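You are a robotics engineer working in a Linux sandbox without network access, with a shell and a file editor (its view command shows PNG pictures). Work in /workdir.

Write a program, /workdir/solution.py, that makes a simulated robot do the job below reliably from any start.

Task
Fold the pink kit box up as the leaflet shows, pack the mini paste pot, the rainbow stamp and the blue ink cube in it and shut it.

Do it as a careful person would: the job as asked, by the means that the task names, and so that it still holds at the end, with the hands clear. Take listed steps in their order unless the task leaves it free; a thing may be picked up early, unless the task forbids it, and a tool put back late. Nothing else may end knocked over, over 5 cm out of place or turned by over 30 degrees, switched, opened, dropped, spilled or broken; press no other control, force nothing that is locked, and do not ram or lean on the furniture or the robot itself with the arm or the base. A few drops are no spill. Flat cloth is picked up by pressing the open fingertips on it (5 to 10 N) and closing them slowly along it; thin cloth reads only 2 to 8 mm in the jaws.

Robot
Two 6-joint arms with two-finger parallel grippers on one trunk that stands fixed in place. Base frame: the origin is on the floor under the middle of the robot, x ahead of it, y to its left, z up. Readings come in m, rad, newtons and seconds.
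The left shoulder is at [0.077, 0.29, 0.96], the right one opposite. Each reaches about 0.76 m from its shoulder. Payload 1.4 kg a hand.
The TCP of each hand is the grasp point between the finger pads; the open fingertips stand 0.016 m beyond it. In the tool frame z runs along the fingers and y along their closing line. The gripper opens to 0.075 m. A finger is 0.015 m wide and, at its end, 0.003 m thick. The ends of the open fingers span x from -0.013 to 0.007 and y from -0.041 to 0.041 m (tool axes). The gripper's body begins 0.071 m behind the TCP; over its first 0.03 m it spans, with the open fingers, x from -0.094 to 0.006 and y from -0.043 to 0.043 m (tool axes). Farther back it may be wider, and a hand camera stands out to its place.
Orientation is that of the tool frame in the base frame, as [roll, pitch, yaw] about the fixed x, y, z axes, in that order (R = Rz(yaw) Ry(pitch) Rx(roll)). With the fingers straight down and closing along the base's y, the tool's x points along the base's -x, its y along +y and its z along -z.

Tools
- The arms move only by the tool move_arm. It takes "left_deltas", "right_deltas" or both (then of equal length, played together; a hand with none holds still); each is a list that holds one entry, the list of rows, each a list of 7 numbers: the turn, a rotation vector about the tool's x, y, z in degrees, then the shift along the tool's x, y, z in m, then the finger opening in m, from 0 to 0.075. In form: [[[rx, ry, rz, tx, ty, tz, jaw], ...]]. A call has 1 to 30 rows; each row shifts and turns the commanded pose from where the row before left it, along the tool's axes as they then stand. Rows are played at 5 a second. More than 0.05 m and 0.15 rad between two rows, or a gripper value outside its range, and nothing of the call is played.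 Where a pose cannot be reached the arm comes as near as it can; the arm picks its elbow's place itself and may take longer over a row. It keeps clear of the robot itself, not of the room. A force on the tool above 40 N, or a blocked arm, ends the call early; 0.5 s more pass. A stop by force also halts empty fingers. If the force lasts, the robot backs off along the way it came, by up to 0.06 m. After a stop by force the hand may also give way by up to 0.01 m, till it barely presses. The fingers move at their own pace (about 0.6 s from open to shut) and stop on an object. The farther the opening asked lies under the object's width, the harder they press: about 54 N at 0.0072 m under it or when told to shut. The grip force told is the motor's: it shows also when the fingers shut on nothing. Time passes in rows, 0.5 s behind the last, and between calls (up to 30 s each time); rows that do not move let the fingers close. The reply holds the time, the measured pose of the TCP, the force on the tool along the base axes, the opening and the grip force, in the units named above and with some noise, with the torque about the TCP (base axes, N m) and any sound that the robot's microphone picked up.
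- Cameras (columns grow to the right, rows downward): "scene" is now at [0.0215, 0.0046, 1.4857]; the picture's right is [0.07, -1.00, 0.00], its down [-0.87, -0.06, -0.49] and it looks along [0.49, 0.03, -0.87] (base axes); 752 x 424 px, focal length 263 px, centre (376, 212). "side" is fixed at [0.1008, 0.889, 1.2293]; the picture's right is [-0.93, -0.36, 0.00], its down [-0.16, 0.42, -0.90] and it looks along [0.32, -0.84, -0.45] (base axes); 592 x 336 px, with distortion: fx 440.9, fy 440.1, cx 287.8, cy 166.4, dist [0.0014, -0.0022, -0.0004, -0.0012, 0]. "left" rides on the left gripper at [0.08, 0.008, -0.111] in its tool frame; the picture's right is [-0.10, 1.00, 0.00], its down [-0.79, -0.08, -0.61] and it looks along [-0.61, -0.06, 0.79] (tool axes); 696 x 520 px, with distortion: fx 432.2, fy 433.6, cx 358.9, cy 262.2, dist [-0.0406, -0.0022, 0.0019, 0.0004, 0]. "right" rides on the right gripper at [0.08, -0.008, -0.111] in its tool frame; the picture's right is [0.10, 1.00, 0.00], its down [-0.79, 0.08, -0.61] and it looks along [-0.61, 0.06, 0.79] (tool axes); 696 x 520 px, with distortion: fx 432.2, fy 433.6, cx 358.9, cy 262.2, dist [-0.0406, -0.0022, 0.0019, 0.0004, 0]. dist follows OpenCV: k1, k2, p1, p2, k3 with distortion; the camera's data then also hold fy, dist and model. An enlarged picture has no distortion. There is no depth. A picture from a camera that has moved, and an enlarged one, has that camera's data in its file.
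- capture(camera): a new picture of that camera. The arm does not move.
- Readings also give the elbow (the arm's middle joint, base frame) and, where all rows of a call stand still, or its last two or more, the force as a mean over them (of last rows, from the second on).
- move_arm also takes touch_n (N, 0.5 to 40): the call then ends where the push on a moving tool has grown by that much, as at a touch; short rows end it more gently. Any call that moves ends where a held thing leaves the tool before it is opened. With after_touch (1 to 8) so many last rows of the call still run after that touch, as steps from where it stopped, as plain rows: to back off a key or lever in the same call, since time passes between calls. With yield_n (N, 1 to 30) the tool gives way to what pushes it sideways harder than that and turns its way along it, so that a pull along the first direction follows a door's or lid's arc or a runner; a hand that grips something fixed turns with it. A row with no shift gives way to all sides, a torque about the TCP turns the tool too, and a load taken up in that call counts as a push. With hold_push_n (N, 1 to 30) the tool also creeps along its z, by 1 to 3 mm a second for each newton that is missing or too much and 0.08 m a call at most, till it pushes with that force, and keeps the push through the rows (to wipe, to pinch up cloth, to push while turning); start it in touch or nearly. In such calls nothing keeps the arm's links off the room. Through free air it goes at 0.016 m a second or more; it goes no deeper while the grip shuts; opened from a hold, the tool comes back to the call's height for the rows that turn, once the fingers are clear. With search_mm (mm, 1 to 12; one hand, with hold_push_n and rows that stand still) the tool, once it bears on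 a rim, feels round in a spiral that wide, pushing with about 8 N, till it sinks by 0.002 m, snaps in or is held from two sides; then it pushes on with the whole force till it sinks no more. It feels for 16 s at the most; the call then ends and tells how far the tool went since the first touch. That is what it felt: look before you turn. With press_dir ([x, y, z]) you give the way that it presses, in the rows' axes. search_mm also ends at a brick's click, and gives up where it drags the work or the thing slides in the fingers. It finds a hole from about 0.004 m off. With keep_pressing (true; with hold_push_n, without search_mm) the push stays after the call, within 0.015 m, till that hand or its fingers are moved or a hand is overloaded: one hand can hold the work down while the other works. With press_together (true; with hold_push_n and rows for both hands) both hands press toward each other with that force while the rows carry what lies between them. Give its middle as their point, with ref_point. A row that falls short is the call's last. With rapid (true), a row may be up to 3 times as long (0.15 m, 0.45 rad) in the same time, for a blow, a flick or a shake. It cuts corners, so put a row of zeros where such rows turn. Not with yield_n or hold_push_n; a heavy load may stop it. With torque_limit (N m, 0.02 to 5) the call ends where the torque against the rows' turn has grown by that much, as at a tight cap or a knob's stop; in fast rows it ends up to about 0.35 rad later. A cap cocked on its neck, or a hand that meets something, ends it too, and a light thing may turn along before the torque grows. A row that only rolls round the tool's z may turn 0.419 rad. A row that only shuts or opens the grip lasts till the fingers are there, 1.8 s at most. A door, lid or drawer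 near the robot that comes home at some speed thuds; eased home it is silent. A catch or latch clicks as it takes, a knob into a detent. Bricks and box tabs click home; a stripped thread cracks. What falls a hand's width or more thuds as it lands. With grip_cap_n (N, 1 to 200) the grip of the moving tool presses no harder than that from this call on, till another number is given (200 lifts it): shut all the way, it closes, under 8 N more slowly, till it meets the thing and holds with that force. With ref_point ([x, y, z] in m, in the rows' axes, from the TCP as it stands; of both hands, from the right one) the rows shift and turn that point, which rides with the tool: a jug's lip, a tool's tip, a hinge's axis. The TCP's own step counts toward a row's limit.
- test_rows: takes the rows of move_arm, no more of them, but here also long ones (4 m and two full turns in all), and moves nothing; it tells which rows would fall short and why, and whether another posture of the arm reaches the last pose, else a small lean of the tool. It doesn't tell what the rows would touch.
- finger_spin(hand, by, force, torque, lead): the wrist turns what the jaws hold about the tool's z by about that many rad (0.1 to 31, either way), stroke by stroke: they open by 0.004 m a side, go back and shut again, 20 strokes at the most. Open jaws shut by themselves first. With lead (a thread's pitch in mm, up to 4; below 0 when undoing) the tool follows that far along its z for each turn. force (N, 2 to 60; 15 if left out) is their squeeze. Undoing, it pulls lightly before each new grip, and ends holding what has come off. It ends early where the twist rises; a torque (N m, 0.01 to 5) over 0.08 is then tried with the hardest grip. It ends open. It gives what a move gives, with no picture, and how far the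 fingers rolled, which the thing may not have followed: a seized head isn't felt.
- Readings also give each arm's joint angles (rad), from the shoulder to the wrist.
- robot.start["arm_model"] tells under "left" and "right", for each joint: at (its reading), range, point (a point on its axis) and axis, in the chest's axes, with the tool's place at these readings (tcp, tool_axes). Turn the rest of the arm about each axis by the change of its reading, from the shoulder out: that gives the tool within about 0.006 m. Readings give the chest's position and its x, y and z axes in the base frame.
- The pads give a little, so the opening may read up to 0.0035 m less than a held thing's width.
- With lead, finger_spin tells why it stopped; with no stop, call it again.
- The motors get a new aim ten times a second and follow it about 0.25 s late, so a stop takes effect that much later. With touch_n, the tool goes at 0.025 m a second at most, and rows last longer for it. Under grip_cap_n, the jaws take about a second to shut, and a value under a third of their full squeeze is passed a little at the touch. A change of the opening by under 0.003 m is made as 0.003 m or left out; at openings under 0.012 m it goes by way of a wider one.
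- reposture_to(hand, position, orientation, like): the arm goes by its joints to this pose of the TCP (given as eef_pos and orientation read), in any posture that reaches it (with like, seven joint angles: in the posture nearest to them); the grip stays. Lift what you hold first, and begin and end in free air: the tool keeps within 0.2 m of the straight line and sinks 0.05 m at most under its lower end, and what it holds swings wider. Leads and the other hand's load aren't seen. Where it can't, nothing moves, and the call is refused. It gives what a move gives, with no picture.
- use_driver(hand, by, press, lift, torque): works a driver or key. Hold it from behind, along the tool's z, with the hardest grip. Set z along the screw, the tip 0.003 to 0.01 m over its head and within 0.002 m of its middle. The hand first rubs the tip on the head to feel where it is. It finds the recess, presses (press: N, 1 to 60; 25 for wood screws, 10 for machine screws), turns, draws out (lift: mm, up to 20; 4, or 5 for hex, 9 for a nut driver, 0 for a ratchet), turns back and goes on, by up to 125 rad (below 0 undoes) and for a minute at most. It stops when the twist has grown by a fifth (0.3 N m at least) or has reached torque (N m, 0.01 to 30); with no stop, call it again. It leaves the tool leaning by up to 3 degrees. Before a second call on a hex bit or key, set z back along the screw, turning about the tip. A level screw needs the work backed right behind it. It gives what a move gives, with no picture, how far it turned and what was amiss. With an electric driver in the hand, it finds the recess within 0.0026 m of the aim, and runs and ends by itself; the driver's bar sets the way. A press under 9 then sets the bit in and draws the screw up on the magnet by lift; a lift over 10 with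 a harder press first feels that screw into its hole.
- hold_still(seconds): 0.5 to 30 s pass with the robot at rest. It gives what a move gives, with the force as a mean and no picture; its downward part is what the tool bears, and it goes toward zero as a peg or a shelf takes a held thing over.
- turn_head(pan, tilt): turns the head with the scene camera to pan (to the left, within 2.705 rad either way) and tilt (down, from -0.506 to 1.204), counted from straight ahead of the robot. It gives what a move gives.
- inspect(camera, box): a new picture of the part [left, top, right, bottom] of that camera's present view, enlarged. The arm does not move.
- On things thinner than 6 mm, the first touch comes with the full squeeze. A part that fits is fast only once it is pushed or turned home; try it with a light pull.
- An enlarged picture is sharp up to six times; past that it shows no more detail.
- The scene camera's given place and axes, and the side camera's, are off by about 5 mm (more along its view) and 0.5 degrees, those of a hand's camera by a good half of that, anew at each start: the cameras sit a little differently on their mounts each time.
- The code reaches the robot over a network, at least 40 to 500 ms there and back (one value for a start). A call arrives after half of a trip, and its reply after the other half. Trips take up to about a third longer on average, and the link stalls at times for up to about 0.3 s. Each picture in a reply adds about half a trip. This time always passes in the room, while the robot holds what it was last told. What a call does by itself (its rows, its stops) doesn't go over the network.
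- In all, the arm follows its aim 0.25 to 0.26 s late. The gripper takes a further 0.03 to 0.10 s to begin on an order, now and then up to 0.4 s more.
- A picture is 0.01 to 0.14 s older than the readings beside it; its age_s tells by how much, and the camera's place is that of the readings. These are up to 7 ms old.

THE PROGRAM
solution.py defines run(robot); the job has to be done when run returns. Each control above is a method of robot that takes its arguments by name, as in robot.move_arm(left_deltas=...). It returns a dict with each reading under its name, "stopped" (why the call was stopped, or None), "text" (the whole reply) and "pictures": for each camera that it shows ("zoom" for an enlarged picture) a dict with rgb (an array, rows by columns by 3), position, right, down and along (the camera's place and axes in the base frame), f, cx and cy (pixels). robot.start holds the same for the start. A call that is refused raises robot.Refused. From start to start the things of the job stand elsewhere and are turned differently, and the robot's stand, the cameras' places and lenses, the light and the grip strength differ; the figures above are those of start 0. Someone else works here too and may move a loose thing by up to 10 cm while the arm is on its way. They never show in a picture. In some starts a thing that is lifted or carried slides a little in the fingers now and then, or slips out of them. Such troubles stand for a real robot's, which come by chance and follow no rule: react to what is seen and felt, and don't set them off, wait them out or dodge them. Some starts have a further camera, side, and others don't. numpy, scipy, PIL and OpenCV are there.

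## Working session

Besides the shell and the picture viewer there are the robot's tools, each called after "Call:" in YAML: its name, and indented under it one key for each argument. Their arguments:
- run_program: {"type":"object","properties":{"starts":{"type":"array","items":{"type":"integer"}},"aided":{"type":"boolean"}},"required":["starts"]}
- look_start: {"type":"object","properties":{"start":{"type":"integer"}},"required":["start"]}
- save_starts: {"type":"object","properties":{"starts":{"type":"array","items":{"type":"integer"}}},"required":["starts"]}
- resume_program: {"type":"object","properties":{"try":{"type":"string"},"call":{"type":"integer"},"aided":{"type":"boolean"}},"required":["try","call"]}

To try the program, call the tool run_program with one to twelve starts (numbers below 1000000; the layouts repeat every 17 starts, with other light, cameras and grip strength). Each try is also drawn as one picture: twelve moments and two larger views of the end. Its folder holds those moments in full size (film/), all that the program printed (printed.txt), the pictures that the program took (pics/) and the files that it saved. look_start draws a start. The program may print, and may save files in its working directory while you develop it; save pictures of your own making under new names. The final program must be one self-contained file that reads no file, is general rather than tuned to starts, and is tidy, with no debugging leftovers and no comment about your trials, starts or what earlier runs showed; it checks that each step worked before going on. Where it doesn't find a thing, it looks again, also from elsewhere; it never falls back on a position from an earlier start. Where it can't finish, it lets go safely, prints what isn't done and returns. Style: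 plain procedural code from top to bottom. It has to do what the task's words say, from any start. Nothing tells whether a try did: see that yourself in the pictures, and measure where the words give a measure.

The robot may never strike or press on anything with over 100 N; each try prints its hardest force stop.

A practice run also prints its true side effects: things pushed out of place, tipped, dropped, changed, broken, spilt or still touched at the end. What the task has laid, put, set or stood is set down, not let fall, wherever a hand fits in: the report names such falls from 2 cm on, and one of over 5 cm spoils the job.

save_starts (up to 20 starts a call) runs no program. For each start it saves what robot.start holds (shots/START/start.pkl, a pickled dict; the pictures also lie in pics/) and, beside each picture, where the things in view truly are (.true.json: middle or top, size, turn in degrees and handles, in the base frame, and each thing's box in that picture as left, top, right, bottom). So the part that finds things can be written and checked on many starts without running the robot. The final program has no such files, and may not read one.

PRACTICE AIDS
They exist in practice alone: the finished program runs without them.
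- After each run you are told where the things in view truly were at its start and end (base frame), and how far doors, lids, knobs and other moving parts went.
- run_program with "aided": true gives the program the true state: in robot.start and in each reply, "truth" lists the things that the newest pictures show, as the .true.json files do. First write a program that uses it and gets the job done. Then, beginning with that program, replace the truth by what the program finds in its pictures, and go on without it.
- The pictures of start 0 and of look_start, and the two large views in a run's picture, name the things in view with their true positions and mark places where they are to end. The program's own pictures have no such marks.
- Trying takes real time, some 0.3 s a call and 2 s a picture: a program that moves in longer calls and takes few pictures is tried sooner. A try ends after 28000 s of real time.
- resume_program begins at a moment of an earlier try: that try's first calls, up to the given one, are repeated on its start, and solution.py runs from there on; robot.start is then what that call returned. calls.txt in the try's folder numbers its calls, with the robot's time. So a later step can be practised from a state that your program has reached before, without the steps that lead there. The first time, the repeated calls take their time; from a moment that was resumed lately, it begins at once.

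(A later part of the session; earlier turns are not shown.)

```bash
cd /workdir; cat dev/core.py dev/ctl.py
```

```text
import numpy as np, cv2, pickle, json, time
from scipy.spatial.transform import Rotation as Ro
from scipy.optimize import least_squares
from scipy.spatial.distance import cdist
np.set_printoptions(precision=4, suppress=True, linewidth=200)
H = ('left', 'right')
S = {}
IDX = [0, 1, 3, 4, 5, 6]
DOWN = np.diag([-1., 1, -1])
X, Y, Z = np.eye(3)
def T(R, p):
    M = np.eye(4); M[:3, :3] = R; M[:3, 3] = p; return M
def inv(M):
    return T(M[:3, :3].T, -M[:3, :3].T @ M[:3, 3])
def tf(M, P):
    return np.asarray(P, float) @ M[:3, :3].T + M[:3, 3]
def rodr(a, t):
    K = np.array([[0, -a[2], a[1]], [a[2], 0, -a[0]], [-a[1], a[0], 0]])
    return np.eye(3) + np.sin(t) * K + (1 - np.cos(t)) * K @ K
def rot(ax, deg):
    return rodr(np.array(ax, float) / np.linalg.norm(ax), np.radians(deg))
def rv(R):
    return cv2.Rodrigues(np.ascontiguousarray(R))[0].ravel()
def Rv(v):
    return cv2.Rodrigues(np.array(v, float))[0]
def pose(r, h):
    return T(Ro.from_euler('xyz', r[h + '_orientation']).as_matrix(), r[h + '_eef_pos'])
def joints(r, h):
    return np.array(r[h + '_joint angles'])[IDX]
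def make_arm(start, h):
    m = start['arm_model'][h]; c = np.array(start['chest position'])
    ax = np.array(m['axis'])[IDX]; ax /= np.linalg.norm(ax, axis=1)[:, None]
    M = T(Ro.from_matrix(np.array(m['tool_axes']).T).as_matrix(), m['tcp'] + c)
    return dict(at=np.array(m['at'])[IDX], rng=np.array(m['range'])[IDX], pt=np.array(m['point'])[IDX] + c, ax=ax, M=M)
def fk(m, q, full=False):
    R = np.eye(3); p = np.zeros(3); P = []; A = []
    for i in range(6):
        P.append(R @ m['pt'][i] + p); A.append(R @ m['ax'][i])
        Ri = rodr(m['ax'][i], q[i] - m['at'][i]); p = p + R @ (m['pt'][i] - Ri @ m['pt'][i]); R = R @ Ri
    M = T(R @ m['M'][:3, :3], R @ m['M'][:3, 3] + p)
    return (M, np.array(P), np.array(A)) if full else M
def ik(m, G, q, n=30):
    q = np.array(q, float)
    for _ in range(n):
        M, P, A = fk(m, q, True)
        e = np.r_[G[:3, 3] - M[:3, 3], 0.2 * rv(G[:3, :3] @ M[:3, :3].T)]
        if np.linalg.norm(e) < 2e-5: break
        J = np.c_[np.cross(A, M[:3, 3] - P), 0.2 * A].T
        d = np.linalg.solve(J.T @ J + 1e-5 * np.eye(6), J.T @ e)
        q = q + d * min(1, 0.5 / np.abs(d).max())
    return q, np.linalg.norm(e)
def margin(m, q):
    return min((q - m['rng'][:, 0]).min(), (m['rng'][:, 1] - q).min())
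def rows(A, B, n, jaw):
    w = rv(A[:3, :3].T @ B[:3, :3]); out = []; P = A
    for i in range(1, n + 1):
        Q = T(A[:3, :3] @ Rv(w * i / n), A[:3, 3] + (B[:3, 3] - A[:3, 3]) * i / n)
        D = inv(P) @ Q; P = Q
        out.append([float(x) for x in (*np.degrees(rv(D[:3, :3])), *D[:3, 3], jaw)])
    return out
def init(robot):
    S['robot'] = robot; S['r'] = robot.start
    S['cmd'] = {h: pose(robot.start, h) for h in H}
    S['jaw'] = {h: robot.start[h + '_finger_gap'] for h in H}
    S['arm'] = {h: make_arm(robot.start, h) for h in H}
def go(step=0.03, turn=0.12, jaw={}, kw={}, **tg):
    n = 1
    for h, B in tg.items():
        A = S['cmd'][h]
        n = max(n, int(np.ceil(np.linalg.norm(B[:3, 3] - A[:3, 3]) / step)), int(np.ceil(np.linalg.norm(rv(A[:3, :3].T @ B[:3, :3])) / turn)))
    S['jaw'].update(jaw)
    rr = {h: rows(S['cmd'][h], B, n, min(0.075, max(0, S['jaw'][h]))) for h, B in tg.items()}
    for i in range(0, n, 30):
        r = S['robot'].move_arm(**{h + '_deltas': [v[i:i + 30]] for h, v in rr.items()}, **kw)
        if r['stopped'] or 'out of reach' in r['text']:
            print('STOPPED', r['stopped'], [l for l in r['text'].split('\n') if 'reach' in l]); break
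    S['cmd'].update(tg); S['r'] = r
    return r
def boxtruth(r):
    t = {a['name']: a for a in r['truth']}; b = t['pink kit box']; a = np.radians(b['yaw'])
    return T(rodr(Z, a), [b['centre'][0], b['centre'][1], 0.738])
# ---- control -----------------------------------------------------------------
BAND = np.radians([0.28, 1.0, 0.75, 0.6, 0.5, 0.45])
TIP = np.array([0.001, 0, 0.016])
PLAY = np.radians([0.15, 0.07, 0.03, 0.07, 0.07, 0.05])
FLEX = np.radians([0, 0.04, 0, 0.3, 0.35, 0])
def flex(m, q):
    M, P, A = fk(m, q, True)
    C = np.array([(P[1] + P[2]) / 2, (P[2] + P[3]) / 2, (P[3] + P[4]) / 2, P[5], tf(M, [-0.04, 0, -0.09])]); W = 9.81 * np.array([1.47, .98, .47, .4, .7])
    g = np.zeros(6)
    for j in (1, 3, 4):
        d = W[j - 1:] @ (C[j - 1:] - P[j]); g[j] = A[j][1] * d[0] - A[j][0] * d[1]
    return FLEX * g
class Trouble(Exception):
    pass
def setup(robot):
    S.update(robot=robot, log=[])
    S['arm'] = {h: make_arm(robot.start, h) for h in H}
    for h in H:
        a = S['arm'][h]
        a.update(nom=dict(a), base=np.eye(4), x=np.zeros(18), cmd=joints(robot.start, h), mount=np.eye(4), up=BAND + PLAY, down=-BAND - PLAY, jaw=min(0.075, robot.start[h + '_finger_gap']), q=joints(robot.start, h))
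    take(robot.start)
    for h in H:
        a = S['arm'][h]; a['aim'] = a['q'].copy()
def take(r):
    S['r'] = r
    for l in r.get('text', '').split('\n'):
        if 'click' in l or 'thud' in l or 'sound' in l: print('HEARD', l)
    for h in H:
        a = S['arm'][h]
        q = ik(a['nom'], pose(r, h), joints(r, h))[0]; a['sag'] = flex(a['nom'], q)
        S['log'].append((h, a['cmd'].copy(), q, np.r_[r[h + '_force'], r[h + '_moment']], r['time_s']))
        a['q'] = q + a['sag'] - PLAY * np.clip(2 * (a['cmd'] - q) / BAND, -1, 1)
def lag(a):
    return a['cmd'] + a['sag'] - a['q']
def here(h):
    a = S['arm'][h]; return fk(a, a['q'])
def aim(h):
    a = S['arm'][h]; return fk(a, a['aim'])
def send(cmds, **kw):
    """cmds: hand -> list of (joint command, jaw)."""
    n = max(len(c) for c in cmds.values())
    cmds = {h: c + [c[-1]] * (n - len(c)) for h, c in cmds.items()}
    out = {h: [] for h in cmds}; last = {h: S['arm'][h]['cmd'] for h in cmds}
    for k in range(n):
        cut = 1
        for h in cmds:
            D = inv(fk(S['arm'][h]['nom'], last[h])) @ fk(S['arm'][h]['nom'], cmds[h][k][0])
            cut = max(cut, int(np.linalg.norm(D[:3, 3]) / 0.047) + 1, int(np.linalg.norm(rv(D[:3, :3])) / 0.14) + 1)
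        for h in cmds:
            out[h] += [(last[h] + (cmds[h][k][0] - last[h]) * i / cut, cmds[h][k][1]) for i in range(1, cut + 1)]
            last[h] = cmds[h][k][0]
    for i in range(0, len(out[h]), 30):
        args = {}
        for h in cmds:
            a = S['arm'][h]; P = fk(a['nom'], a['cmd']); rr = []
            for q, jaw in out[h][i:i + 30]:
                Q = fk(a['nom'], q); rr += rows(P, Q, 1, min(0.075, max(0.0, jaw))); P = Q
            args[h + '_deltas'] = [rr]; a['cmd'] = q; a['jaw'] = jaw
        r = S['robot'].move_arm(**args, **kw); take(r); S['calls'] = S.get('calls', 0) + 1
        if r['stopped'] or 'out of reach' in r['text']:
            for h in cmds:
                a = S['arm'][h]; a['cmd'] = ik(a['nom'], pose(r, h), joints(r, h))[0]; a['aim'] = a['q']; a['push'] = np.zeros(3)
            raise Trouble(str(r['stopped']) + ' ' + ' '.join(l for l in r['text'].split('\n') if 'reach' in l or 'meet' in l))
    return r
STIFF = np.array([75, 75, 75, 11, 10, 8.])
def jac(a, q, at=TIP):
    M, P, A = fk(a, q, True); return np.cross(A, tf(M, at) - P).T
def lead(a, path, push):
    """Joint commands for a joint path, led by the friction lag and by the push to be exerted."""
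    mid, half = (a['up'] + a['down']) / 2, (a['up'] - a['down']) / 2; old = a.get('push', np.zeros(3))
    s = a.get('s', np.zeros(6)) if old.any() else np.clip((lag(a) - mid) / half, -1, 1); prev = a['aim'] if old.any() else a['q']; out = []
    push = np.array(push, float)
    if push.ndim == 1: push = [old + (push - old) * min(1, (k + 1) / min(3, len(path))) for k in range(len(path))]
    for q, F in zip(path, push):
        s = np.clip(s + (q - prev) / (0.12 * half), -1, 1); prev = q
        out.append(np.clip(q - flex(a['nom'], q) + mid + s * half + F @ jac(a, q) / STIFF, a['rng'][:, 0] + 0.004, a['rng'][:, 1] - 0.004))
    a['push'] = np.array(F); a['s'] = s
    return out
def run_joints(paths, jaws={}, learn=False, push={}, **kw):
    cmds = {}
    for h, p in paths.items():
        a = S['arm'][h]; j = np.broadcast_to(jaws.get(h, a['jaw']), len(p))
        cmds[h] = list(zip(lead(a, p, push.get(h, [0, 0, 0])), j)); a['from'] = a['q']; a['aim'] = p[-1]
    r = send(cmds, **kw)
    if learn:
        for h, p in paths.items():
            a = S['arm'][h]; d = p[-1] - (p[-3] if len(p) > 2 else a['from']); e = np.clip(lag(a), -2.5 * BAND, 2.5 * BAND)
            a['up'] = np.where(d > BAND, a['up'] + 0.25 * (e - a['up']), a['up'])
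            a['down'] = np.where(d < -BAND, a['down'] + 0.25 * (e - a['down']), a['down'])
            gap = np.maximum(0, BAND - (a['up'] - a['down'])) / 2; a['up'] = a['up'] + gap; a['down'] = a['down'] - gap
    return r
def between(A, B, t):
    tip = tf(A, TIP) * (1 - t) + tf(B, TIP) * t; R = A[:3, :3] @ Rv(rv(A[:3, :3].T @ B[:3, :3]) * t)
    return T(R, tip - R @ TIP)
def line(step=0.01, turn=5, jaws={}, learn=False, push={}, kw={}, **ways):
    """Straight moves through poses; both hands keep in step from pose to pose."""
    ways = {h: [aim(h)] + (w if isinstance(w, list) else [w]) for h, w in ways.items()}
    n = max(len(w) for w in ways.values()); ways = {h: w + [w[-1]] * (n - len(w)) for h, w in ways.items()}
    paths = {h: [] for h in ways}; q = {h: S['arm'][h]['aim'] for h in ways}
    for k in range(1, n):
        cut = max(max(1, int(np.ceil(np.linalg.norm(tf(w[k], TIP) - tf(w[k - 1], TIP)) / step - 1e-6)), int(np.ceil(np.degrees(np.linalg.norm(rv(w[k][:3, :3].T @ w[k - 1][:3, :3]))) / turn - 1e-6))) for w in ways.values())
        for i in range(1, cut + 1):
            for h, w in ways.items():
                a = S['arm'][h]; q[h], e = ik(a, between(w[k - 1], w[k], i / cut), q[h])
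                if e > 1e-3 or margin(a, q[h]) < 0: raise Trouble('%s hand cannot reach %s' % (h, np.degrees(q[h]).round()))
                paths[h].append(q[h])
    return run_joints(paths, jaws, learn, push, **kw)
def solve(h, G, q=None):
    a = S['arm'][h]
    if q is None:
        d = tf(G, [-0.044, 0, -0.17]) - a['pt'][0]; yaw = np.arctan2(d[1], d[0]) * a['ax'][0][2]
        for roll in (0, 1.5, -1.5):
            q, e = ik(a, G, [yaw, 0.8, 1.8, 0.5, 1.57, roll])
            if e < 1e-4 and margin(a, q) > 0: break
    else: q, e = ik(a, G, q)
    return q, (margin(a, q) if e < 1e-4 else -1)
def swing(jaws={}, **goals):
    paths = {}
    for h, G in goals.items():
        a = S['arm'][h]; q, m = solve(h, G) if np.ndim(G) == 2 else (G, 1)
        if m < 0: raise Trouble('%s hand cannot reach' % h)
        n = int(np.abs(q - a['aim']).max() / 0.08) + 1
        paths[h] = [a['aim'] + (q - a['aim']) * i / n for i in range(1, n + 1)]
    return run_joints(paths, jaws, True)
def miss(h):
    return tf(here(h), TIP) - tf(aim(h), TIP)
def settle(*hands, tol=0.0008, tries=6):
    for _ in range(tries):
        cmds = {}
        for h in hands:
            a = S['arm'][h]
            if np.linalg.norm(miss(h)) < tol: continue
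            M, P, A = fk(a, a['q'], True); J = np.cross(A, tf(M, TIP) - P).T
            e = a['aim'] - a['q']; e = e + np.linalg.solve(J.T @ J + 0.003 * np.eye(6), J.T @ (-miss(h) - J @ e))
            best = None
            for pick in ([0], [1], [2], [3], [4], [0, 1], [0, 2], [0, 3], [1, 4], [2, 4], [3, 4], [1, 2], [1, 3], [2, 3], [0, 1, 2], [0, 1, 3], [0, 2, 3], [1, 2, 4], [1, 3, 4], [2, 3, 4]):
                w = 0.03; d = np.zeros(6); e = a['aim'] - a['q']
                d[pick] = np.linalg.solve(J[:, pick].T @ J[:, pick] + w * w * np.eye(len(pick)), J[:, pick].T @ -miss(h) + w * w * e[pick])
                cost = np.sum((J @ d + miss(h)) ** 2) + w * w * np.sum((d - e) ** 2) + np.sum((np.linalg.norm(J[:, pick], axis=0) * 0.14 * BAND[pick]) ** 2)
                if best is None or cost < best[0]: best = cost, d
            d = best[1]; now = lag(a)
            cmds[h] = [(a['q'] - a['sag'] + d + np.where(d > 0, np.maximum(now, 0.9 * a['up']), np.where(d < 0, np.minimum(now, 0.9 * a['down']), 0.6 * now)), a['jaw'])]
        if not cmds: break
        send(cmds)
def tool(point, way, side, at=TIP):
    """Pose with tool point `at` on `point`, fingers along `way`, tool x as near `side` as may be."""
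    z = np.array(way, float) / np.linalg.norm(way); x = np.array(side, float) - z * np.dot(side, z); x /= np.linalg.norm(x)
    R = np.array([x, np.cross(z, x), z]).T
    return T(R, np.array(point) - R @ at)
def shift(M, d):
    return T(M[:3, :3], M[:3, 3] + d)
def snap(camera):
    r = S['robot'].capture(camera=camera); p = dict(r['pictures'][camera]); p['camera'] = camera; p['truth'] = r.get('truth'); S['calls'] = S.get('calls', 0) + 1
    p['q'] = {h: S['arm'][h]['q'].copy() for h in H}; p['gap'] = {h: S['r'][h + '_finger_gap'] for h in H}
    return p
def nominal_mount(h):
    s = 1 if h == 'left' else -1
    return T(Ro.from_matrix(np.array([[-.0975 * s, .995, 0], [-.787, -.077 * s, -.612], [-.609, -.06 * s, .791]]).T).as_matrix(), [.08, .0075 * s, -.1113])
def eye(p):
    h = p['camera']
    if h not in H: return campose(p)
    a = S['arm'][h]; return fk(a, p['q'][h]) @ nominal_mount(h) @ a['mount']
def row(a, b, n=5):
    return np.linspace(a, b, n)
HAND = np.vstack([part for s in (1, -1) for part in (row([0.003, 0, 0.013, 0.004], [0.003, s * 0.022, -0.06, 0.004]), row([-0.003, 0, 0.013, 0.004], [-0.09, s * 0.022, -0.06, 0.004]),
                                                    row([-0.085, s * 0.034, -0.08, 0.01], [-0.003, s * 0.034, -0.08, 0.01]))] +
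                 [row([-0.044, 0, -0.1, 0.029], [-0.044, 0, -0.19, 0.029]), [[0.0895, 0, -0.122, 0.018], [0.05, 0, -0.122, 0.012], [0.015, 0, -0.122, 0.014]]])
SPREAD = np.outer(np.repeat([0.5, 0, -0.5, 0], [10, 5, 10, 13]), [0, 1, 0, 0])
def hand_balls(jaw):
    return HAND + SPREAD * np.asarray(jaw)[..., None, None]
TIPS = [0, 5, 15, 20]
def beam_gap(G, jaw):
    b = hand_balls(jaw); P = tf(G, b[:, :3])
    return (np.linalg.norm(np.maximum(0, np.c_[P[:, 0] - 0.15, P[:, 2] - 0.85, 0.798 - P[:, 2]]), axis=1) - b[:, 3]).min() - 0.015
def grip(**jaws):
    return send({h: [(S['arm'][h]['cmd'], j)] for h, j in jaws.items()})
def force(h, at=TIP):
    """Force that the hand exerts, judged by how far the joints lag behind their command."""
    a = S['arm'][h]; t = STIFF * (lag(a) - (a['up'] + a['down']) / 2 - a.get('s', 0) * (a['up'] - a['down']) / 2); w = 1 / (STIFF * BAND)
    return np.linalg.lstsq(jac(a, a['q'], at).T * w[:, None], t * w, rcond=None)[0]
```

```bash
cd /workdir; cat dev/geo.py
```

```text
# ---- geometry of arms, hands and box ------------------------------------------
WRIST = np.array([-0.044, 0, -0.166])
def arm_angles(m, G):
    """Plain geometric angles that put the tool at the poses G, and the arm's joint centres."""
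    W = G[..., :3, :3] @ WRIST + G[..., :3, 3]; x, z = G[..., :3, 0], G[..., :3, 2]
    psi = np.arctan2(W[..., 1] - m['pt'][0][1], W[..., 0] - m['pt'][0][0]); o = 0 * psi
    u = np.stack([np.cos(psi), np.sin(psi), o], -1); n = np.cross(Z, u)
    gam = np.arctan2((z * u).sum(-1), z[..., 2]) % (2 * np.pi) - np.pi / 2
    e = np.cos(gam)[..., None] * u - np.sin(gam)[..., None] * Z; a5 = np.cross(e, n)
    shoulder = np.r_[m['pt'][0][:2], m['pt'][1][2]] + 0.02 * u; J4 = W - 0.0742 * e; d = J4 - shoulder
    L1, L2 = np.linalg.norm(np.diff(m['pt'][1:4], axis=0), axis=1); D = np.linalg.norm(d, axis=-1)
    dip = np.arctan2(-d[..., 2], (d * u).sum(-1))
    al = dip - np.arccos(np.clip((L1 ** 2 + D ** 2 - L2 ** 2) / (2 * L1 * D), -1, 1)); be = dip + np.arccos(np.clip((L2 ** 2 + D ** 2 - L1 ** 2) / (2 * L2 * D), -1, 1))
    elbow = shoulder + L1 * (np.cos(al)[..., None] * u - np.sin(al)[..., None] * Z)
    ang = np.stack([psi, al, be - al, gam - be, np.arcsin(np.clip((z * n).sum(-1), -1, 1)), np.arctan2((x * np.cross(z, a5)).sum(-1), (x * a5).sum(-1))], -1)
    return ang, np.stack([shoulder, elbow, J4, J4 + 0.05 * a5, W + 0.05 * a5, W], -2), np.stack([Z + 0 * u, n, n, n, a5, z], -2)
def quick_ik(h, G):
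    """Joint angles for many poses at once, their least distance from a joint limit, and the joint centres."""
    m = S['arm'][h]['nom']
    if 'zero' not in m:
        ang, _, axes = arm_angles(m, m['M']); m['sign'] = np.sign((axes * m['ax']).sum(1)); m['zero'] = m['at'] - m['sign'] * ang
    ang, centres, _ = arm_angles(m, inv(S['arm'][h]['base']) @ G); mid = m['rng'].mean(1)
    q = (m['sign'] * ang + m['zero'] - S['arm'][h]['x'][:6] - mid + np.pi) % (2 * np.pi) - np.pi + mid
    room = np.minimum(q - m['rng'][:, 0], m['rng'][:, 1] - q); room[..., 2] = np.minimum(room[..., 2], ang[..., 2] - 0.3); room[..., 4] -= 0.15
    return q, room.min(-1), centres
# ---- the box: panels in the flat blank's frame (x across, y toward the lid) ------
CARD = 0.0015
def both(half):
    return half + [(-x, y) for x, y in half[::-1]]
PANELS = {'floor': (None, (0, 0), (0, 1), both([(.081, -.0845), (.081, .0845)])),
          'front wall': ('floor', (0, -.0845), (0, -1), both([(.082, -.1366), (.082, -.0845)])),
          'wall top': ('front wall', (0, -.1366), (0, -1), both([(.079, -.1413), (.079, -.1366)])),
          'inner wall': ('wall top', (0, -.1413), (0, -1), both([(.076, -.1918), (.0788, -.1413)])),
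          'back wall': ('floor', (0, .0845), (0, 1), both([(.082, .0845), (.082, .1369)])),
          'lid': ('back wall', (0, .1369), (0, 1), both([(.0775, .1369), (.0775, .299)])),
          'flap': ('lid', (0, .299), (0, 1), both([(.073, .299), (.0615, .3422)]))}
for s, w in ((-1, 'left '), (1, 'right ')):
    for name, parent, at, out, shape in (
            ('side', 'floor', (.081, 0), (s, 0), [(.081, -.0826), (.1332, -.0826), (.1332, .0826), (.081, .0826)]),
            ('front ear', w + 'side', (.1075, -.0822), (0, -1), [(.0832, -.1418), (.1215, -.1418), (.1318, -.1218), (.1318, -.0822), (.0832, -.0822)]),
            ('back ear', w + 'side', (.1075, .0822), (0, 1), [(.0832, .0822), (.1318, .0822), (.1318, .119), (.1215, .139), (.0832, .139)]),
            ('lid wing', 'lid', (.0775, .218), (s, 0), [(.0775, .141), (.087, .1432), (.0955, .149), (.1045, .161), (.1222, .19), (.1222, .2758), (.0775, .2932)])):
        PANELS[w + name] = (parent, (s * at[0], at[1]), out, [(s * x, y) for x, y in shape][::s])
def turns(axis, deg):
    """Rotation matrices about one axis for an array of angles."""
    K = np.cross(np.eye(3), np.array(axis, float) / np.linalg.norm(axis)); t = np.radians(deg)[..., None, None]
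    return np.eye(3) + np.sin(t) * K + (1 - np.cos(t)) * (K @ K)
def poses(R, p, at=(0, 0, 0)):
    """Poses with the rotations R whose own point `at` lies on p."""
    p = p - (R @ np.array(at, float)[..., None])[..., 0]; G = np.zeros(p.shape[:-1] + (4, 4))
    G[..., :3, :3] = R; G[..., :3, 3] = p; G[..., 3, 3] = 1
    return G
def fold(name, deg):
    """The turn of a panel about its crease, in its parent's flat frame."""
    at = np.r_[PANELS[name][1], CARD / 2]
    return poses(turns(np.cross(np.r_[PANELS[name][2], 0], Z), deg), at, at)
def frames(B, ang):
    F = {'floor': B}
    for name, panel in list(PANELS.items())[1:]:
        F[name] = F[panel[0]] @ fold(name, ang[name])
    return F
def samples(shape):
    c = np.array(shape); pts = [a + (b - a) * t for a, b in zip(c, np.roll(c, 1, 0)) for t in np.arange(0, 1, 0.009 / np.linalg.norm(b - a))]
    pts += [(x, y) for x in np.arange(c[:, 0].min() + 0.01, c[:, 0].max(), 0.013) for y in np.arange(c[:, 1].min() + 0.01, c[:, 1].max(), 0.013)
            if cv2.pointPolygonTest(np.float32(c), (x, y), True) > 0.004]
    return np.c_[pts, np.full(len(pts), CARD / 2)]
DOTS = {name: samples(panel[3]) for name, panel in PANELS.items()}
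POT = 'mini paste pot'
SIZES = {POT: (0.04, 0.04, 0.028), 'rainbow stamp': (0.045, 0.035, 0.022), 'blue ink cube': (0.035, 0.035, 0.02)}
def rim(name):
    """The outline of a thing's foot."""
    return (turns(Z, np.arange(0, 360, 22.5)) @ X)[:, :2] * 0.02 if name == POT else np.array(both([(0.5, -0.5), (0.5, 0.5)])) * SIZES[name][:2]
DOTS.update({name: np.vstack([samples(rim(name)) + z * size[2] * Z for z in (0.4, 1)]) for name, size in SIZES.items()})
def cloud(skip=(), B=None, ang={}):
    """Points on the box (with some angles changed, some panels left out) and on the loose things."""
    F = {**frames(S['B'] if B is None else B, {**S['ang'], **ang}), **S['things']}
    return np.vstack([tf(F[n], DOTS[n]) for n in F if n not in skip] + [[0, 0, 0]])
# ---- clearance ---------------------------------------------------------------------
def hand_distance(P, jaw):
    """Distance (never too great) from points in the tool's frame to the gripper."""
    x, y, z = P[..., 0], np.abs(P[..., 1]), P[..., 2]; v = y - jaw / 2
    back = np.minimum(-0.729 * (x + 0.004) + 0.684 * (z - 0.016), -0.353 * (x + 0.05) + 0.936 * (z + 0.033))
    wide = np.linalg.norm(np.maximum(0, [x - 0.006, np.maximum(z - 0.016, -0.071 - z), np.maximum(-v, 0.94 * (v - np.interp(z, [-0.057, -0.013, 0.016], [0.022, 0.006, 0.003])))]), axis=0)
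    finger = np.maximum(wide, np.maximum(back, -0.095 - x))
    plate = np.linalg.norm(np.maximum(0, [np.abs(x + 0.044) - 0.05, y - 0.045, np.abs(z + 0.079) - 0.009]), axis=0)
    motor = np.linalg.norm([x + 0.044, y, np.maximum(0, np.abs(z + 0.145) - 0.04)], axis=0) - 0.031
    camera = np.linalg.norm([np.maximum(0, np.abs(x - 0.03) - 0.06), y, z + 0.122], axis=0) - np.interp(x, [0.05, 0.08], [0.016, 0.024])
    return np.minimum(np.minimum(finger, plate), np.minimum(motor, camera))
def hand_gap(G, jaw, P):
    return hand_distance((P - G[..., None, :3, 3]) @ G[..., :3, :3], jaw).min(-1)
def arm_balls(G, centres, jaw):
    """Balls (x, y, z, radius) that cover a hand, then its arm."""
    b = hand_balls(jaw); out = [np.concatenate([b[..., :3] @ np.swapaxes(G[..., :3, :3], -1, -2) + G[..., None, :3, 3], np.broadcast_to(HAND[:, 3:], G.shape[:-2] + (len(HAND), 1))], -1)]
    for i, n, r in ((0, 3, 0.055), (1, 6, 0.042), (2, 1, 0.04), (3, 2, 0.038), (4, 1, 0.036)):
        c = centres[..., i, None, :] + (centres[..., i + 1, None, :] - centres[..., i, None, :]) * (np.arange(1, n + 1) / n)[:, None]
        out.append(np.concatenate([c, np.full(c.shape[:-1] + (1,), r)], -1))
    return np.concatenate(out, -2)
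def swept(h, G, jaw):
    return arm_balls(G, quick_ik(h, G)[2], jaw).reshape(-1, 4)
def other(h):
    return 'left' if h == 'right' else 'right'
def room_gap(h, q, G, b):
    """Clearance of an arm's balls from the robot's beam (truly, and as the robot reckons), the table and what stands round the board."""
    r = b[..., 3]; u, v, z = np.moveaxis(tf(inv(S['board']), b[..., :3]), -1, 0)
    off = ((fkb(S['arm'][h]['nom'], q.reshape(-1, 6)).reshape(G.shape) - G) @ [0, 0, -0.07, 1])[..., None, :]
    beam = np.minimum(*[np.linalg.norm(np.maximum(0, [c[..., 0] - 0.15, c[..., 2] - 0.85, 0.798 - c[..., 2]]), axis=0) - r - m for c, m in ((b, 0.004), (b + off, 0.015))])
    leaflet = np.maximum(np.maximum(0.2 + 0.35 * z - u, z - 0.27), np.maximum(v - 0.32, -0.38 - v)) - r
    tins = np.maximum(np.maximum(0.42 - np.abs(v), z - 0.04), 0.02 - u) - r
    table = np.where(np.isin(np.arange(r.shape[-1]), TIPS), 1, z - r + 0.004)
    return np.minimum.reduce([beam, leaflet, tins, table, v + 0.6 - r]).min(-1)
def ball_gap(a, b):
    return (cdist(a[:, :3], b[:, :3]) - a[:, 3:] - b[:, 3]).min()
def gaps(h, G, balls, jaw, near, rival):
    """Least clearance of a motion from the points `near` (one set, or one for each pose) and from the other arm."""
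    sets = near if isinstance(near, list) else [near] * len(G); gap = 1
    for g, b, P, jaw in zip(G, balls, sets, np.broadcast_to(jaw, len(G))):
        close = P[np.linalg.norm(P - tf(g, [-0.02, 0, -0.08]), axis=1) < 0.17]
        gap = min(gap, hand_gap(g, jaw, close) if len(close) else 1, (cdist(b[-10:, :3], P[::3]) - b[-10:, 3:]).min())
    return gap, ball_gap(balls.reshape(-1, 4), rival) if len(rival) else 1
def best(h, G, jaw, cost=0, near=None, need=0.004, rival=None, tries=150):
    """Index and score of the best of the motions G (candidates by poses); the score is infinite if none will do."""
    q, room, centres = quick_ik(h, G); room = room.min(1); score = cost + 6 * np.maximum(0, 0.35 - room)
    ok = np.flatnonzero((room > 0.07) & (np.abs(np.diff(q, axis=1)).max((1, 2), initial=0) < 2) & np.isfinite(score))
    ok = ok[np.argsort(score[ok])[:1500]]; balls = arm_balls(G[ok], centres[ok], jaw); fixed = room_gap(h, q[ok], G[ok], balls).min(1)
    score = score[ok] + 40 * np.maximum(0, 0.015 - fixed) + np.where(fixed < 0.003, np.inf, 0)
    near = cloud() if near is None else near; found = (0, np.inf)
    if rival is None: rival = swept(other(h), aim(other(h)), S['arm'][other(h)]['jaw'])
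    for n, i in enumerate(np.argsort(score)):
        if score[i] >= found[1] or (n > tries and found[1] < np.inf): break
        gap, apart = gaps(h, G[ok[i]], balls[i], jaw, near, rival)
        total = score[i] + 100 * max(0, need + 0.008 - gap) + 40 * max(0, 0.05 - apart)
        if gap >= need and apart > 0.022 and total < found[1]: found = (ok[i], total)
    return found
def choose(what, h, G, *args, **kw):
    i, score = best(h, G, *args, **kw)
    if score == np.inf: raise Trouble('the %s hand finds no way to %s' % (h, what))
    note(what, h, '%.2f' % score)
    return i
def grid(*axes):
    return [a.ravel() for a in np.meshgrid(*[np.array(a, float) for a in axes])]
def stances(most, step=12):
    """Rotations of a tool that leans up to `most` degrees from straight down, any way round; and their lean."""
    a, b, roll = grid(np.arange(-5, 6) * step, np.arange(-5, 6) * step, np.arange(0, 360, 30)); lean = np.hypot(a, b); k = lean <= most
    return Ro.from_rotvec(np.c_[a, b, 0 * a][k], degrees=True).as_matrix() @ turns(Z, roll[k]) @ DOWN, lean[k]
def backed(G, d):
    """The poses drawn back along their fingers."""
    return G @ T(np.eye(3), [0, 0, -d])
def moved(G, d):
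    return poses(G[..., :3, :3], G[..., :3, 3] + d)
```

```bash
cd /workdir; cat dev/act.py
```

```text
# ---- moves -----------------------------------------------------------------------------
def posture(h, G):
    a = S['arm'][h]; return ik(a, G, quick_ik(h, G)[0])[0]
def joint_path(qs):
    out = []
    for a, b in zip(qs[:-1], qs[1:]):
        n = int(np.abs(b - a).max() / 0.08) + 1; out += [a + (b - a) * i / n for i in range(1, n + 1)] + [b]
    return np.array(out[:-1])
def travel(h, G, jaw=None, skip=()):
    """Swing through free air to the pose G, by way of higher poses where something stands between."""
    a = S['arm'][h]; A = aim(h); jaw = a['jaw'] if jaw is None else jaw; near = cloud(skip); rival = swept(other(h), aim(other(h)), S['arm'][other(h)]['jaw'])
    def above(M):
        C = np.array([moved(poses(R, M[:3, 3]), [dx, 0, dz] + back * (REST[h][:3, 3] - M[:3, 3])) for dz in (0.05, 0.11, 0.18) for back, dx in ((0, 0), (0.3, 0), (0, 0.05))
                      for R in (M[:3, :3], M[:3, :3] @ Rv(rv(M[:3, :3].T @ DOWN) / 2))] + [REST[h]])
        q, room, _ = quick_ik(h, C)
        return [[]] + [[v] for v in q[room > 0.07]]
    ways = [np.array([a['aim']] + u + v + [posture(h, G)]) for u in above(A) for v in above(G)]
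    length = [np.abs(np.diff(w, axis=0) * [2, 2, 2, 1, 1, 0.5]).max(1).sum() + 0.1 * len(w) for w in ways]; found = (None, np.inf)
    for i in np.argsort(length):
        if length[i] >= found[1]: break
        Q = joint_path(ways[i]); P = fkb(a, Q); balls = arm_balls(P, quick_ik(h, P)[2], jaw)
        fixed = min(room_gap(h, Q, P, balls).min(), balls[:, TIPS, 2].min() - S['board'][2, 3] - 0.004)
        if fixed < 0.002: continue
        gap, apart = gaps(h, P, balls, jaw, near, rival)
        score = length[i] + 200 * max(0, 0.02 - min(gap, apart / 2)) + 50 * max(0, 0.012 - fixed)
        if gap > 0.003 and apart > 0.02 and score < found[1]: found = (Q, score)
    if found[0] is None: raise Trouble('the %s hand finds no free way' % h)
    if jaw < a['jaw'] - 0.003: grip(**{h: jaw})
    run_joints({h: list(found[0])}, {h: jaw}, True)
def leave(h, skip=()):
    """Draw a hand away from the box along the freest straight line."""
    A = aim(h); jaw = S['arm'][h]['jaw']; near = cloud(skip)
    a, b, d = grid([-0.8, -0.4, 0, 0.4, 0.8], [-0.8, -0.4, 0, 0.4, 0.8], [0.05, 0.08]); way = np.c_[a, b, -np.ones(len(a))] @ A[:3, :3].T
    way = np.vstack([way, way + Z]); way *= np.r_[d, d][:, None] / np.linalg.norm(way, axis=1)[:, None]
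    G = moved(A, way[:, None] * np.array([0.15, 0.3, 0.5, 0.75, 1])[:, None]); gap = hand_gap(G, jaw, near[np.linalg.norm(near - A[:3, 3], axis=1) < 0.25])
    cost = (np.maximum(0, [0.004, 0.006, 0.01, 0.015, 0.025] - gap) * [600, 400, 200, 100, 100]).sum(1) + np.where(way[:, 2] < 0, np.inf, 0) + 0.3 * np.tile(np.hypot(a, b), 2)
    line(**{h: G[choose('draw back', h, G, jaw, cost, need=-0.01, near=near), -1]})
def rest(h):
    if np.abs(aim(h) - REST[h]).max() > 0.01: travel(h, REST[h])
REST = {'left': T(DOWN, [0.25, 0.46, 1.0]), 'right': T(DOWN, [0.25, -0.33, 1.0])}
def on_board(P):
    """How far the points lie inside the board's rim."""
    return (BOARD - np.abs(tf(inv(S['board']), P)[..., :2])).min(-1)
BOARD = np.array([0.16, 0.4])
def crease(name):
    """A point on a panel's crease, the way out from it, the way along it, and the panel's width; all in the flat frame."""
    _, at, out, shape = PANELS[name]; width = ((np.array(shape) - at) @ out).max(); out = np.r_[out, 0]
    return np.r_[at, CARD / 2], out, np.cross(out, Z), width
def pin_plan(h, name, rival, states=()):
    """Where shut fingers best hold a flat panel down, clear of the other arm's coming motion."""
    R, lean = stances(49); at, out, along, _ = crease(name)
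    s, r, k = grid(np.arange(-2, 3) * 0.025, np.arange(-2, 3) * 0.025 if name == 'floor' else [0.02, 0.028], range(len(R))); k = k.astype(int)
    P = tf(panel_path(name, [state()])[0], at + s[:, None] * along + r[:, None] * out + CARD / 2 * Z); G = poses(R[k], P + 0.003 * Z, BALL); G = np.stack([moved(G, 0.075 * Z), G], 1)
    apart = cdist(G[:, 1, :3, :3] @ [-0.03, 0, -0.11] + G[:, 1, :3, 3], rival[::3, :3]).min(1) if len(rival) else 1
    cost = lean[k] / 40 + 6 * np.hypot(s, r) + 25 * np.maximum(0, 0.17 - apart) + np.where(on_board(P) < 0.012, np.inf, 0)
    i, score = best(h, G, 0, cost, [cloud([name]), np.vstack([cloud([name], *s) for s in [state(), *states]])], rival=rival)
    return G[i], score
def with_pin(hands, G, jaw, cost, near, states=(), name='floor'):
    """The best of the motions G that leaves the other hand room to hold the box down: score, hand, index and the other hand's poses."""
    found = (np.inf, None, 0, None); body = (G[:, G.shape[1] // 2] @ [-0.044, 0, -0.15, 1])[:, 1] - S['B'][1, 3]
    for h in hands:
        across = np.maximum(0, 0.15 + body * (1 if h == 'right' else -1)); tried = set()
        for shy in (2, 12, 40):
            i, score = best(h, G, jaw, cost + shy * across, near, 0.002, [], 30); score -= shy * across[i]
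            if score >= found[0] or i in tried: continue
            P, more = pin_plan(other(h), name, swept(h, G[i], jaw), states); tried.add(i)
            if score + more < found[0]: found = (score + more, h, i, P)
    return found
def pin(h, G, force=16):
    travel(h, G[0], 0); line(**{h: moved(G[1], 0.008 * Z)}, step=0.02); line(**{h: G[1]}, step=0.004)
    line(**{h: [G[1]] * 3}, push={h: -force * Z})
def unpin(h):
    line(**{h: [aim(h)] * 3}); line(**{h: moved(aim(h), 0.075 * Z)}, step=0.02)
BALL = np.array([0.001, 0, 0.0125])
def pinches(name, along, depth, slant):
    """Grips on a panel's faces, in the flat frame: `along` its crease, `depth` from it, fingers at a slant; both ways round."""
    at, out, axis, _ = crease(name); along, depth, slant, flip = grid(along, depth, slant, [0, 180])
    R = turns(Z, slant) @ np.array([axis, Z, -out]).T @ turns(Z, flip)
    return poses(R, at + along[:, None] * axis + depth[:, None] * out), along, depth, slant
def state(B=None, ang={}):
    return (S['B'] if B is None else B), {**S['ang'], **ang}
def panel_path(name, states):
    return np.array([frames(B, ang)[name] for B, ang in states])
def hold_motions(name, states, grips):
    """Motions that take a panel as it now is and bring it through the states, and the points that they have to keep clear of."""
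    states = [state()] + states; G = panel_path(name, states) @ grips[:, None]
    return np.concatenate([backed(G[:, :1], 0.05), G], 1), [cloud([name], *s) for s in states[:1] + states]
def can_follow(h, states):
    name, held = S['held'][h]; G, near = hold_motions(name, states, held[None])
    return best(h, G[:, 1:], 0.006, 0, near[1:], 0.001)[1] < 6
def grasp(h, name, G):
    travel(h, backed(G, 0.055), 0.026); line(**{h: backed(G, 0.035)}); settle(h, tol=0.0015); line(**{h: G}, step=0.007); settle(h, tol=0.0015)
    grip(**{h: 0}); took(h, name)
def hold(walls, states):
    """Have one of the walls in a grip that can bring the box through the states; a grip that will not do is changed."""
    for h in list(S['held']):
        if can_follow(h, states): return h
        let_go(h); rest(h); look()
    found = (np.inf,)
    for wall in walls:
        grips, cost = wall_grips(wall); G, near = hold_motions(wall, states, grips)
        for h in H:
            i, score = best(h, G, 0.012, cost, near, 0.002, [])
            if score < found[0]: found = (score, h, wall, G[i, 1])
    if found[0] == np.inf: raise Trouble('no hand finds a grip on the ' + walls[0])
    note('hold', *found[:3]); rest(other(found[1])); grasp(*found[1:])
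    return found[1]
def follow(states, push={}, step=0.012, turn=4):
    """Bring the box through the states with the hands that hold it."""
    ways = {h: [] for h in S['held']}
    for B, ang in states:
        n = int(max(abs(ang[k] - S['ang'][k]) for k in ang) / 8 + np.degrees(np.linalg.norm(rv(B[:3, :3].T @ S['B'][:3, :3]))) / 8) + 1
        mid = [(T(S['B'][:3, :3] @ Rv(rv(S['B'][:3, :3].T @ B[:3, :3]) * t), S['B'][:3, 3] * (1 - t) + B[:3, 3] * t), {k: S['ang'][k] * (1 - t) + ang[k] * t for k in ang}) for t in np.arange(1, n + 1) / n]
        for h, (name, held) in S['held'].items(): ways[h] += list(panel_path(name, mid) @ held)
        S['B'], S['ang'] = B, dict(ang)
    line(step=step, turn=turn, push=push, **ways)
def let_go(h):
    name = S['held'].pop(h)[0]; line(**{h: [aim(h)] * 2}); grip(**{h: 0.024}); leave(h)
def dwell(seconds):
    if not S.get('fake'): take(S['robot'].hold_still(seconds=seconds)); S['calls'] += 1
def bear(h, push, way):
    """Add to a hand's push until its fingertip has truly come as far along `way` as it is aimed."""
    for _ in range(4):
        short = -miss(h) @ way
        if abs(short) < 0.001: break
        push = push + way * np.clip(200 * short + 0.5 * np.sign(short), -2, 2); line(**{h: [aim(h)] * 2}, push={h: push})
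    return push
KEPT = 0.58
def spring(name, deg, kept=0.52):
    """The moment with which a crease resists being folded to these angles."""
    at, _, axis, _ = crease(name)
    return 0.7 * np.ptp(np.array(PANELS[name][3]) @ axis[:2]) * np.radians(deg - np.maximum(S['ang'][name], kept * deg))
def unit(v):
    return v / np.maximum(1e-9, np.linalg.norm(v, axis=-1, keepdims=True))
def dot(a, b):
    return (a * b).sum(-1, keepdims=True)
def sweep_plans(name, end):
    """Motions in which shut fingers come down beside a panel and push it round to `end`: first by its edge, then by its face."""
    at, out, axis, width = crease(name); deg = np.linspace(S['ang'][name], end, 9); states = [state(ang={name: a}) for a in deg]; F = panel_path(name, states)
    R, lean = stances(37); ear = 'ear' in name; upper = np.sign(F[0, 2, :3] @ axis)
    s, k = grid([0.007 * upper] if ear else np.arange(-1, 2) * 0.015 + (0.012 * out[0] if 'wing' in name else 0) * -1 if 'side' not in name else np.arange(-3, 4) * 0.02, range(len(R))); k = k.astype(int); R, lean = R[k], lean[k]
    edge = np.einsum('sij,nj->nsi', F[:, :3, :3], at + width * out + s[:, None] * axis) + F[:, :3, 3]
    u, n, axis = F[:, :3, :3] @ out, F[:, :3, 2], F[0, :3, :3] @ axis; up = -R[:, None, :, 2]; rides = (dot(up, n) > 0) & (not ear)
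    shaft = np.where(rides, unit(up - axis * dot(up, axis)), u); way = np.cross(axis, shaft)
    slope = np.maximum(0, -dot(R[:, None, :, 0], way)); ball = edge - (0.018 if ear else 0.012) * shaft - (0.005 + 0.017 * slope * (rides | ear)) * way
    ball[..., 2] = np.maximum(ball[..., 2], S['B'][2, 3] + 0.0065)
    start = ball[:, :1] - 0.012 * unit(way[:, :1] * [1, 1, 0])
    G = poses(R[:, None], np.concatenate([start + 0.05 * up, start, ball], 1), BALL)
    steep = np.degrees(np.arccos(dot(way, n)[..., 0].clip(-1, 1)))
    cost = lean / 40 + 4 * np.abs(s) + np.maximum(0, steep.max(1) - 55) / 12 + 3 * slope.max((1, 2)) + 3 * slope[:, -1, 0]
    if ear: cost = cost + 5 * np.maximum(0, dot(up, n)[..., 0]).max(1)
    lever = dot(np.where(rides, edge, ball) - tf(F[0], at), np.cross(way, axis))
    return G, cost, way * (spring(name, deg)[:, None] / np.maximum(lever, 0.025)), way, states
def sweep(name, end, seconds):
    """Fold a panel well past its place and keep it there a while, as the other hand holds the floor down."""
    G, cost, push, way, states = sweep_plans(name, end); some = [0, 1, 4, 7, 10]
    near = [cloud()] * 2 + [cloud([name], *states[j - 2]) for j in some[2:]]
    found = with_pin(H, G[:, some], 0, cost, near, states[-1:])
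    if found[0] == np.inf: raise Trouble('the hands find no way to fold the ' + name)
    score, h, i, P = found; G, push, g = G[i], push[i], other(h); note('sweep', name, h, score)
    if S.get('dry'): S['ang'][name] = KEPT * end; return
    rest(g); travel(h, G[0], 0); pin(g, P)
    line(**{h: G[1]}); settle(h, tol=0.0015); line(**{h: list(G[2:])}, step=1, push={h: push}); rep(h, 'end')
    bear(h, push[-1], way[i, -1]); rep(h, 'borne'); dwell(seconds)
    back = [j for j in range(7, -1, -1) if states[j + 1][1][name] > KEPT * end - 8]
    line(**{h: list(G[2:][back])}, step=1, push={h: push[back] * np.linspace(0.7, 0, len(back))[:, None]})
    S['ang'][name] = KEPT * end; line(**{h: backed(aim(h), 0.045)}, step=0.015); unpin(g); rest(h); rest(g); rep(h, 'swept')
def raised(name, deg, wall):
    """The state in which a panel lies where it is and the rest of the box is turned up about its crease; a held side stays upright."""
    ang = {**S['ang'], name: deg}; B = frames(S['B'], S['ang'])[name] @ inv(frames(np.eye(4), ang)[name])
    if wall.endswith('side') and name.endswith('side'): ang[wall] = 75 - 0.8 * deg
    return B, ang
def prefold(name, walls, deg=46):
    """Give a flat panel its first bend: one hand holds it down while the other lifts the rest of the box by a wall."""
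    def plan(hands, wall, grips, cost):
        states = [raised(name, a, wall) for a in np.linspace(S['ang'][name], deg, 7)]; G, near = hold_motions(wall, states[3::3], grips)
        score, h, i, P = with_pin(hands, G, 0.012, cost, near, states[3::3], name)
        return score, h, wall, G[i, 1], P, states
    plans = [plan([h], wall, held[None], np.zeros(1)) for h, (wall, held) in S['held'].items()]
    if not plans or plans[0][0] > 7:
        for h in list(S['held']): let_go(h); rest(h); look()
        plans = [plan(H, wall, *wall_grips(wall)) for wall in walls]
    score, h, wall, G, P, states = min(plans, key=lambda p: p[0]); g = other(h); kept = 0.52 * deg; note('prefold', name, h, wall, score)
    if score == np.inf: raise Trouble('the hands find no way to lift the ' + name)
    if S.get('dry'): S['ang'][name] = kept; return
    rest(g)
    if h not in S['held']: grasp(h, wall, G)
    pin(g, P); follow(states); rep(h, 'raised'); dwell(2)
    follow([s for s in states[-2::-1] if s[1][name] > kept] + [raised(name, kept, wall)]); unpin(g); rest(g)
    follow([(B, {**ang, name: kept}) for B, ang in states[::-1] if ang[name] < kept]); rep(h, 'down')
    return h
```

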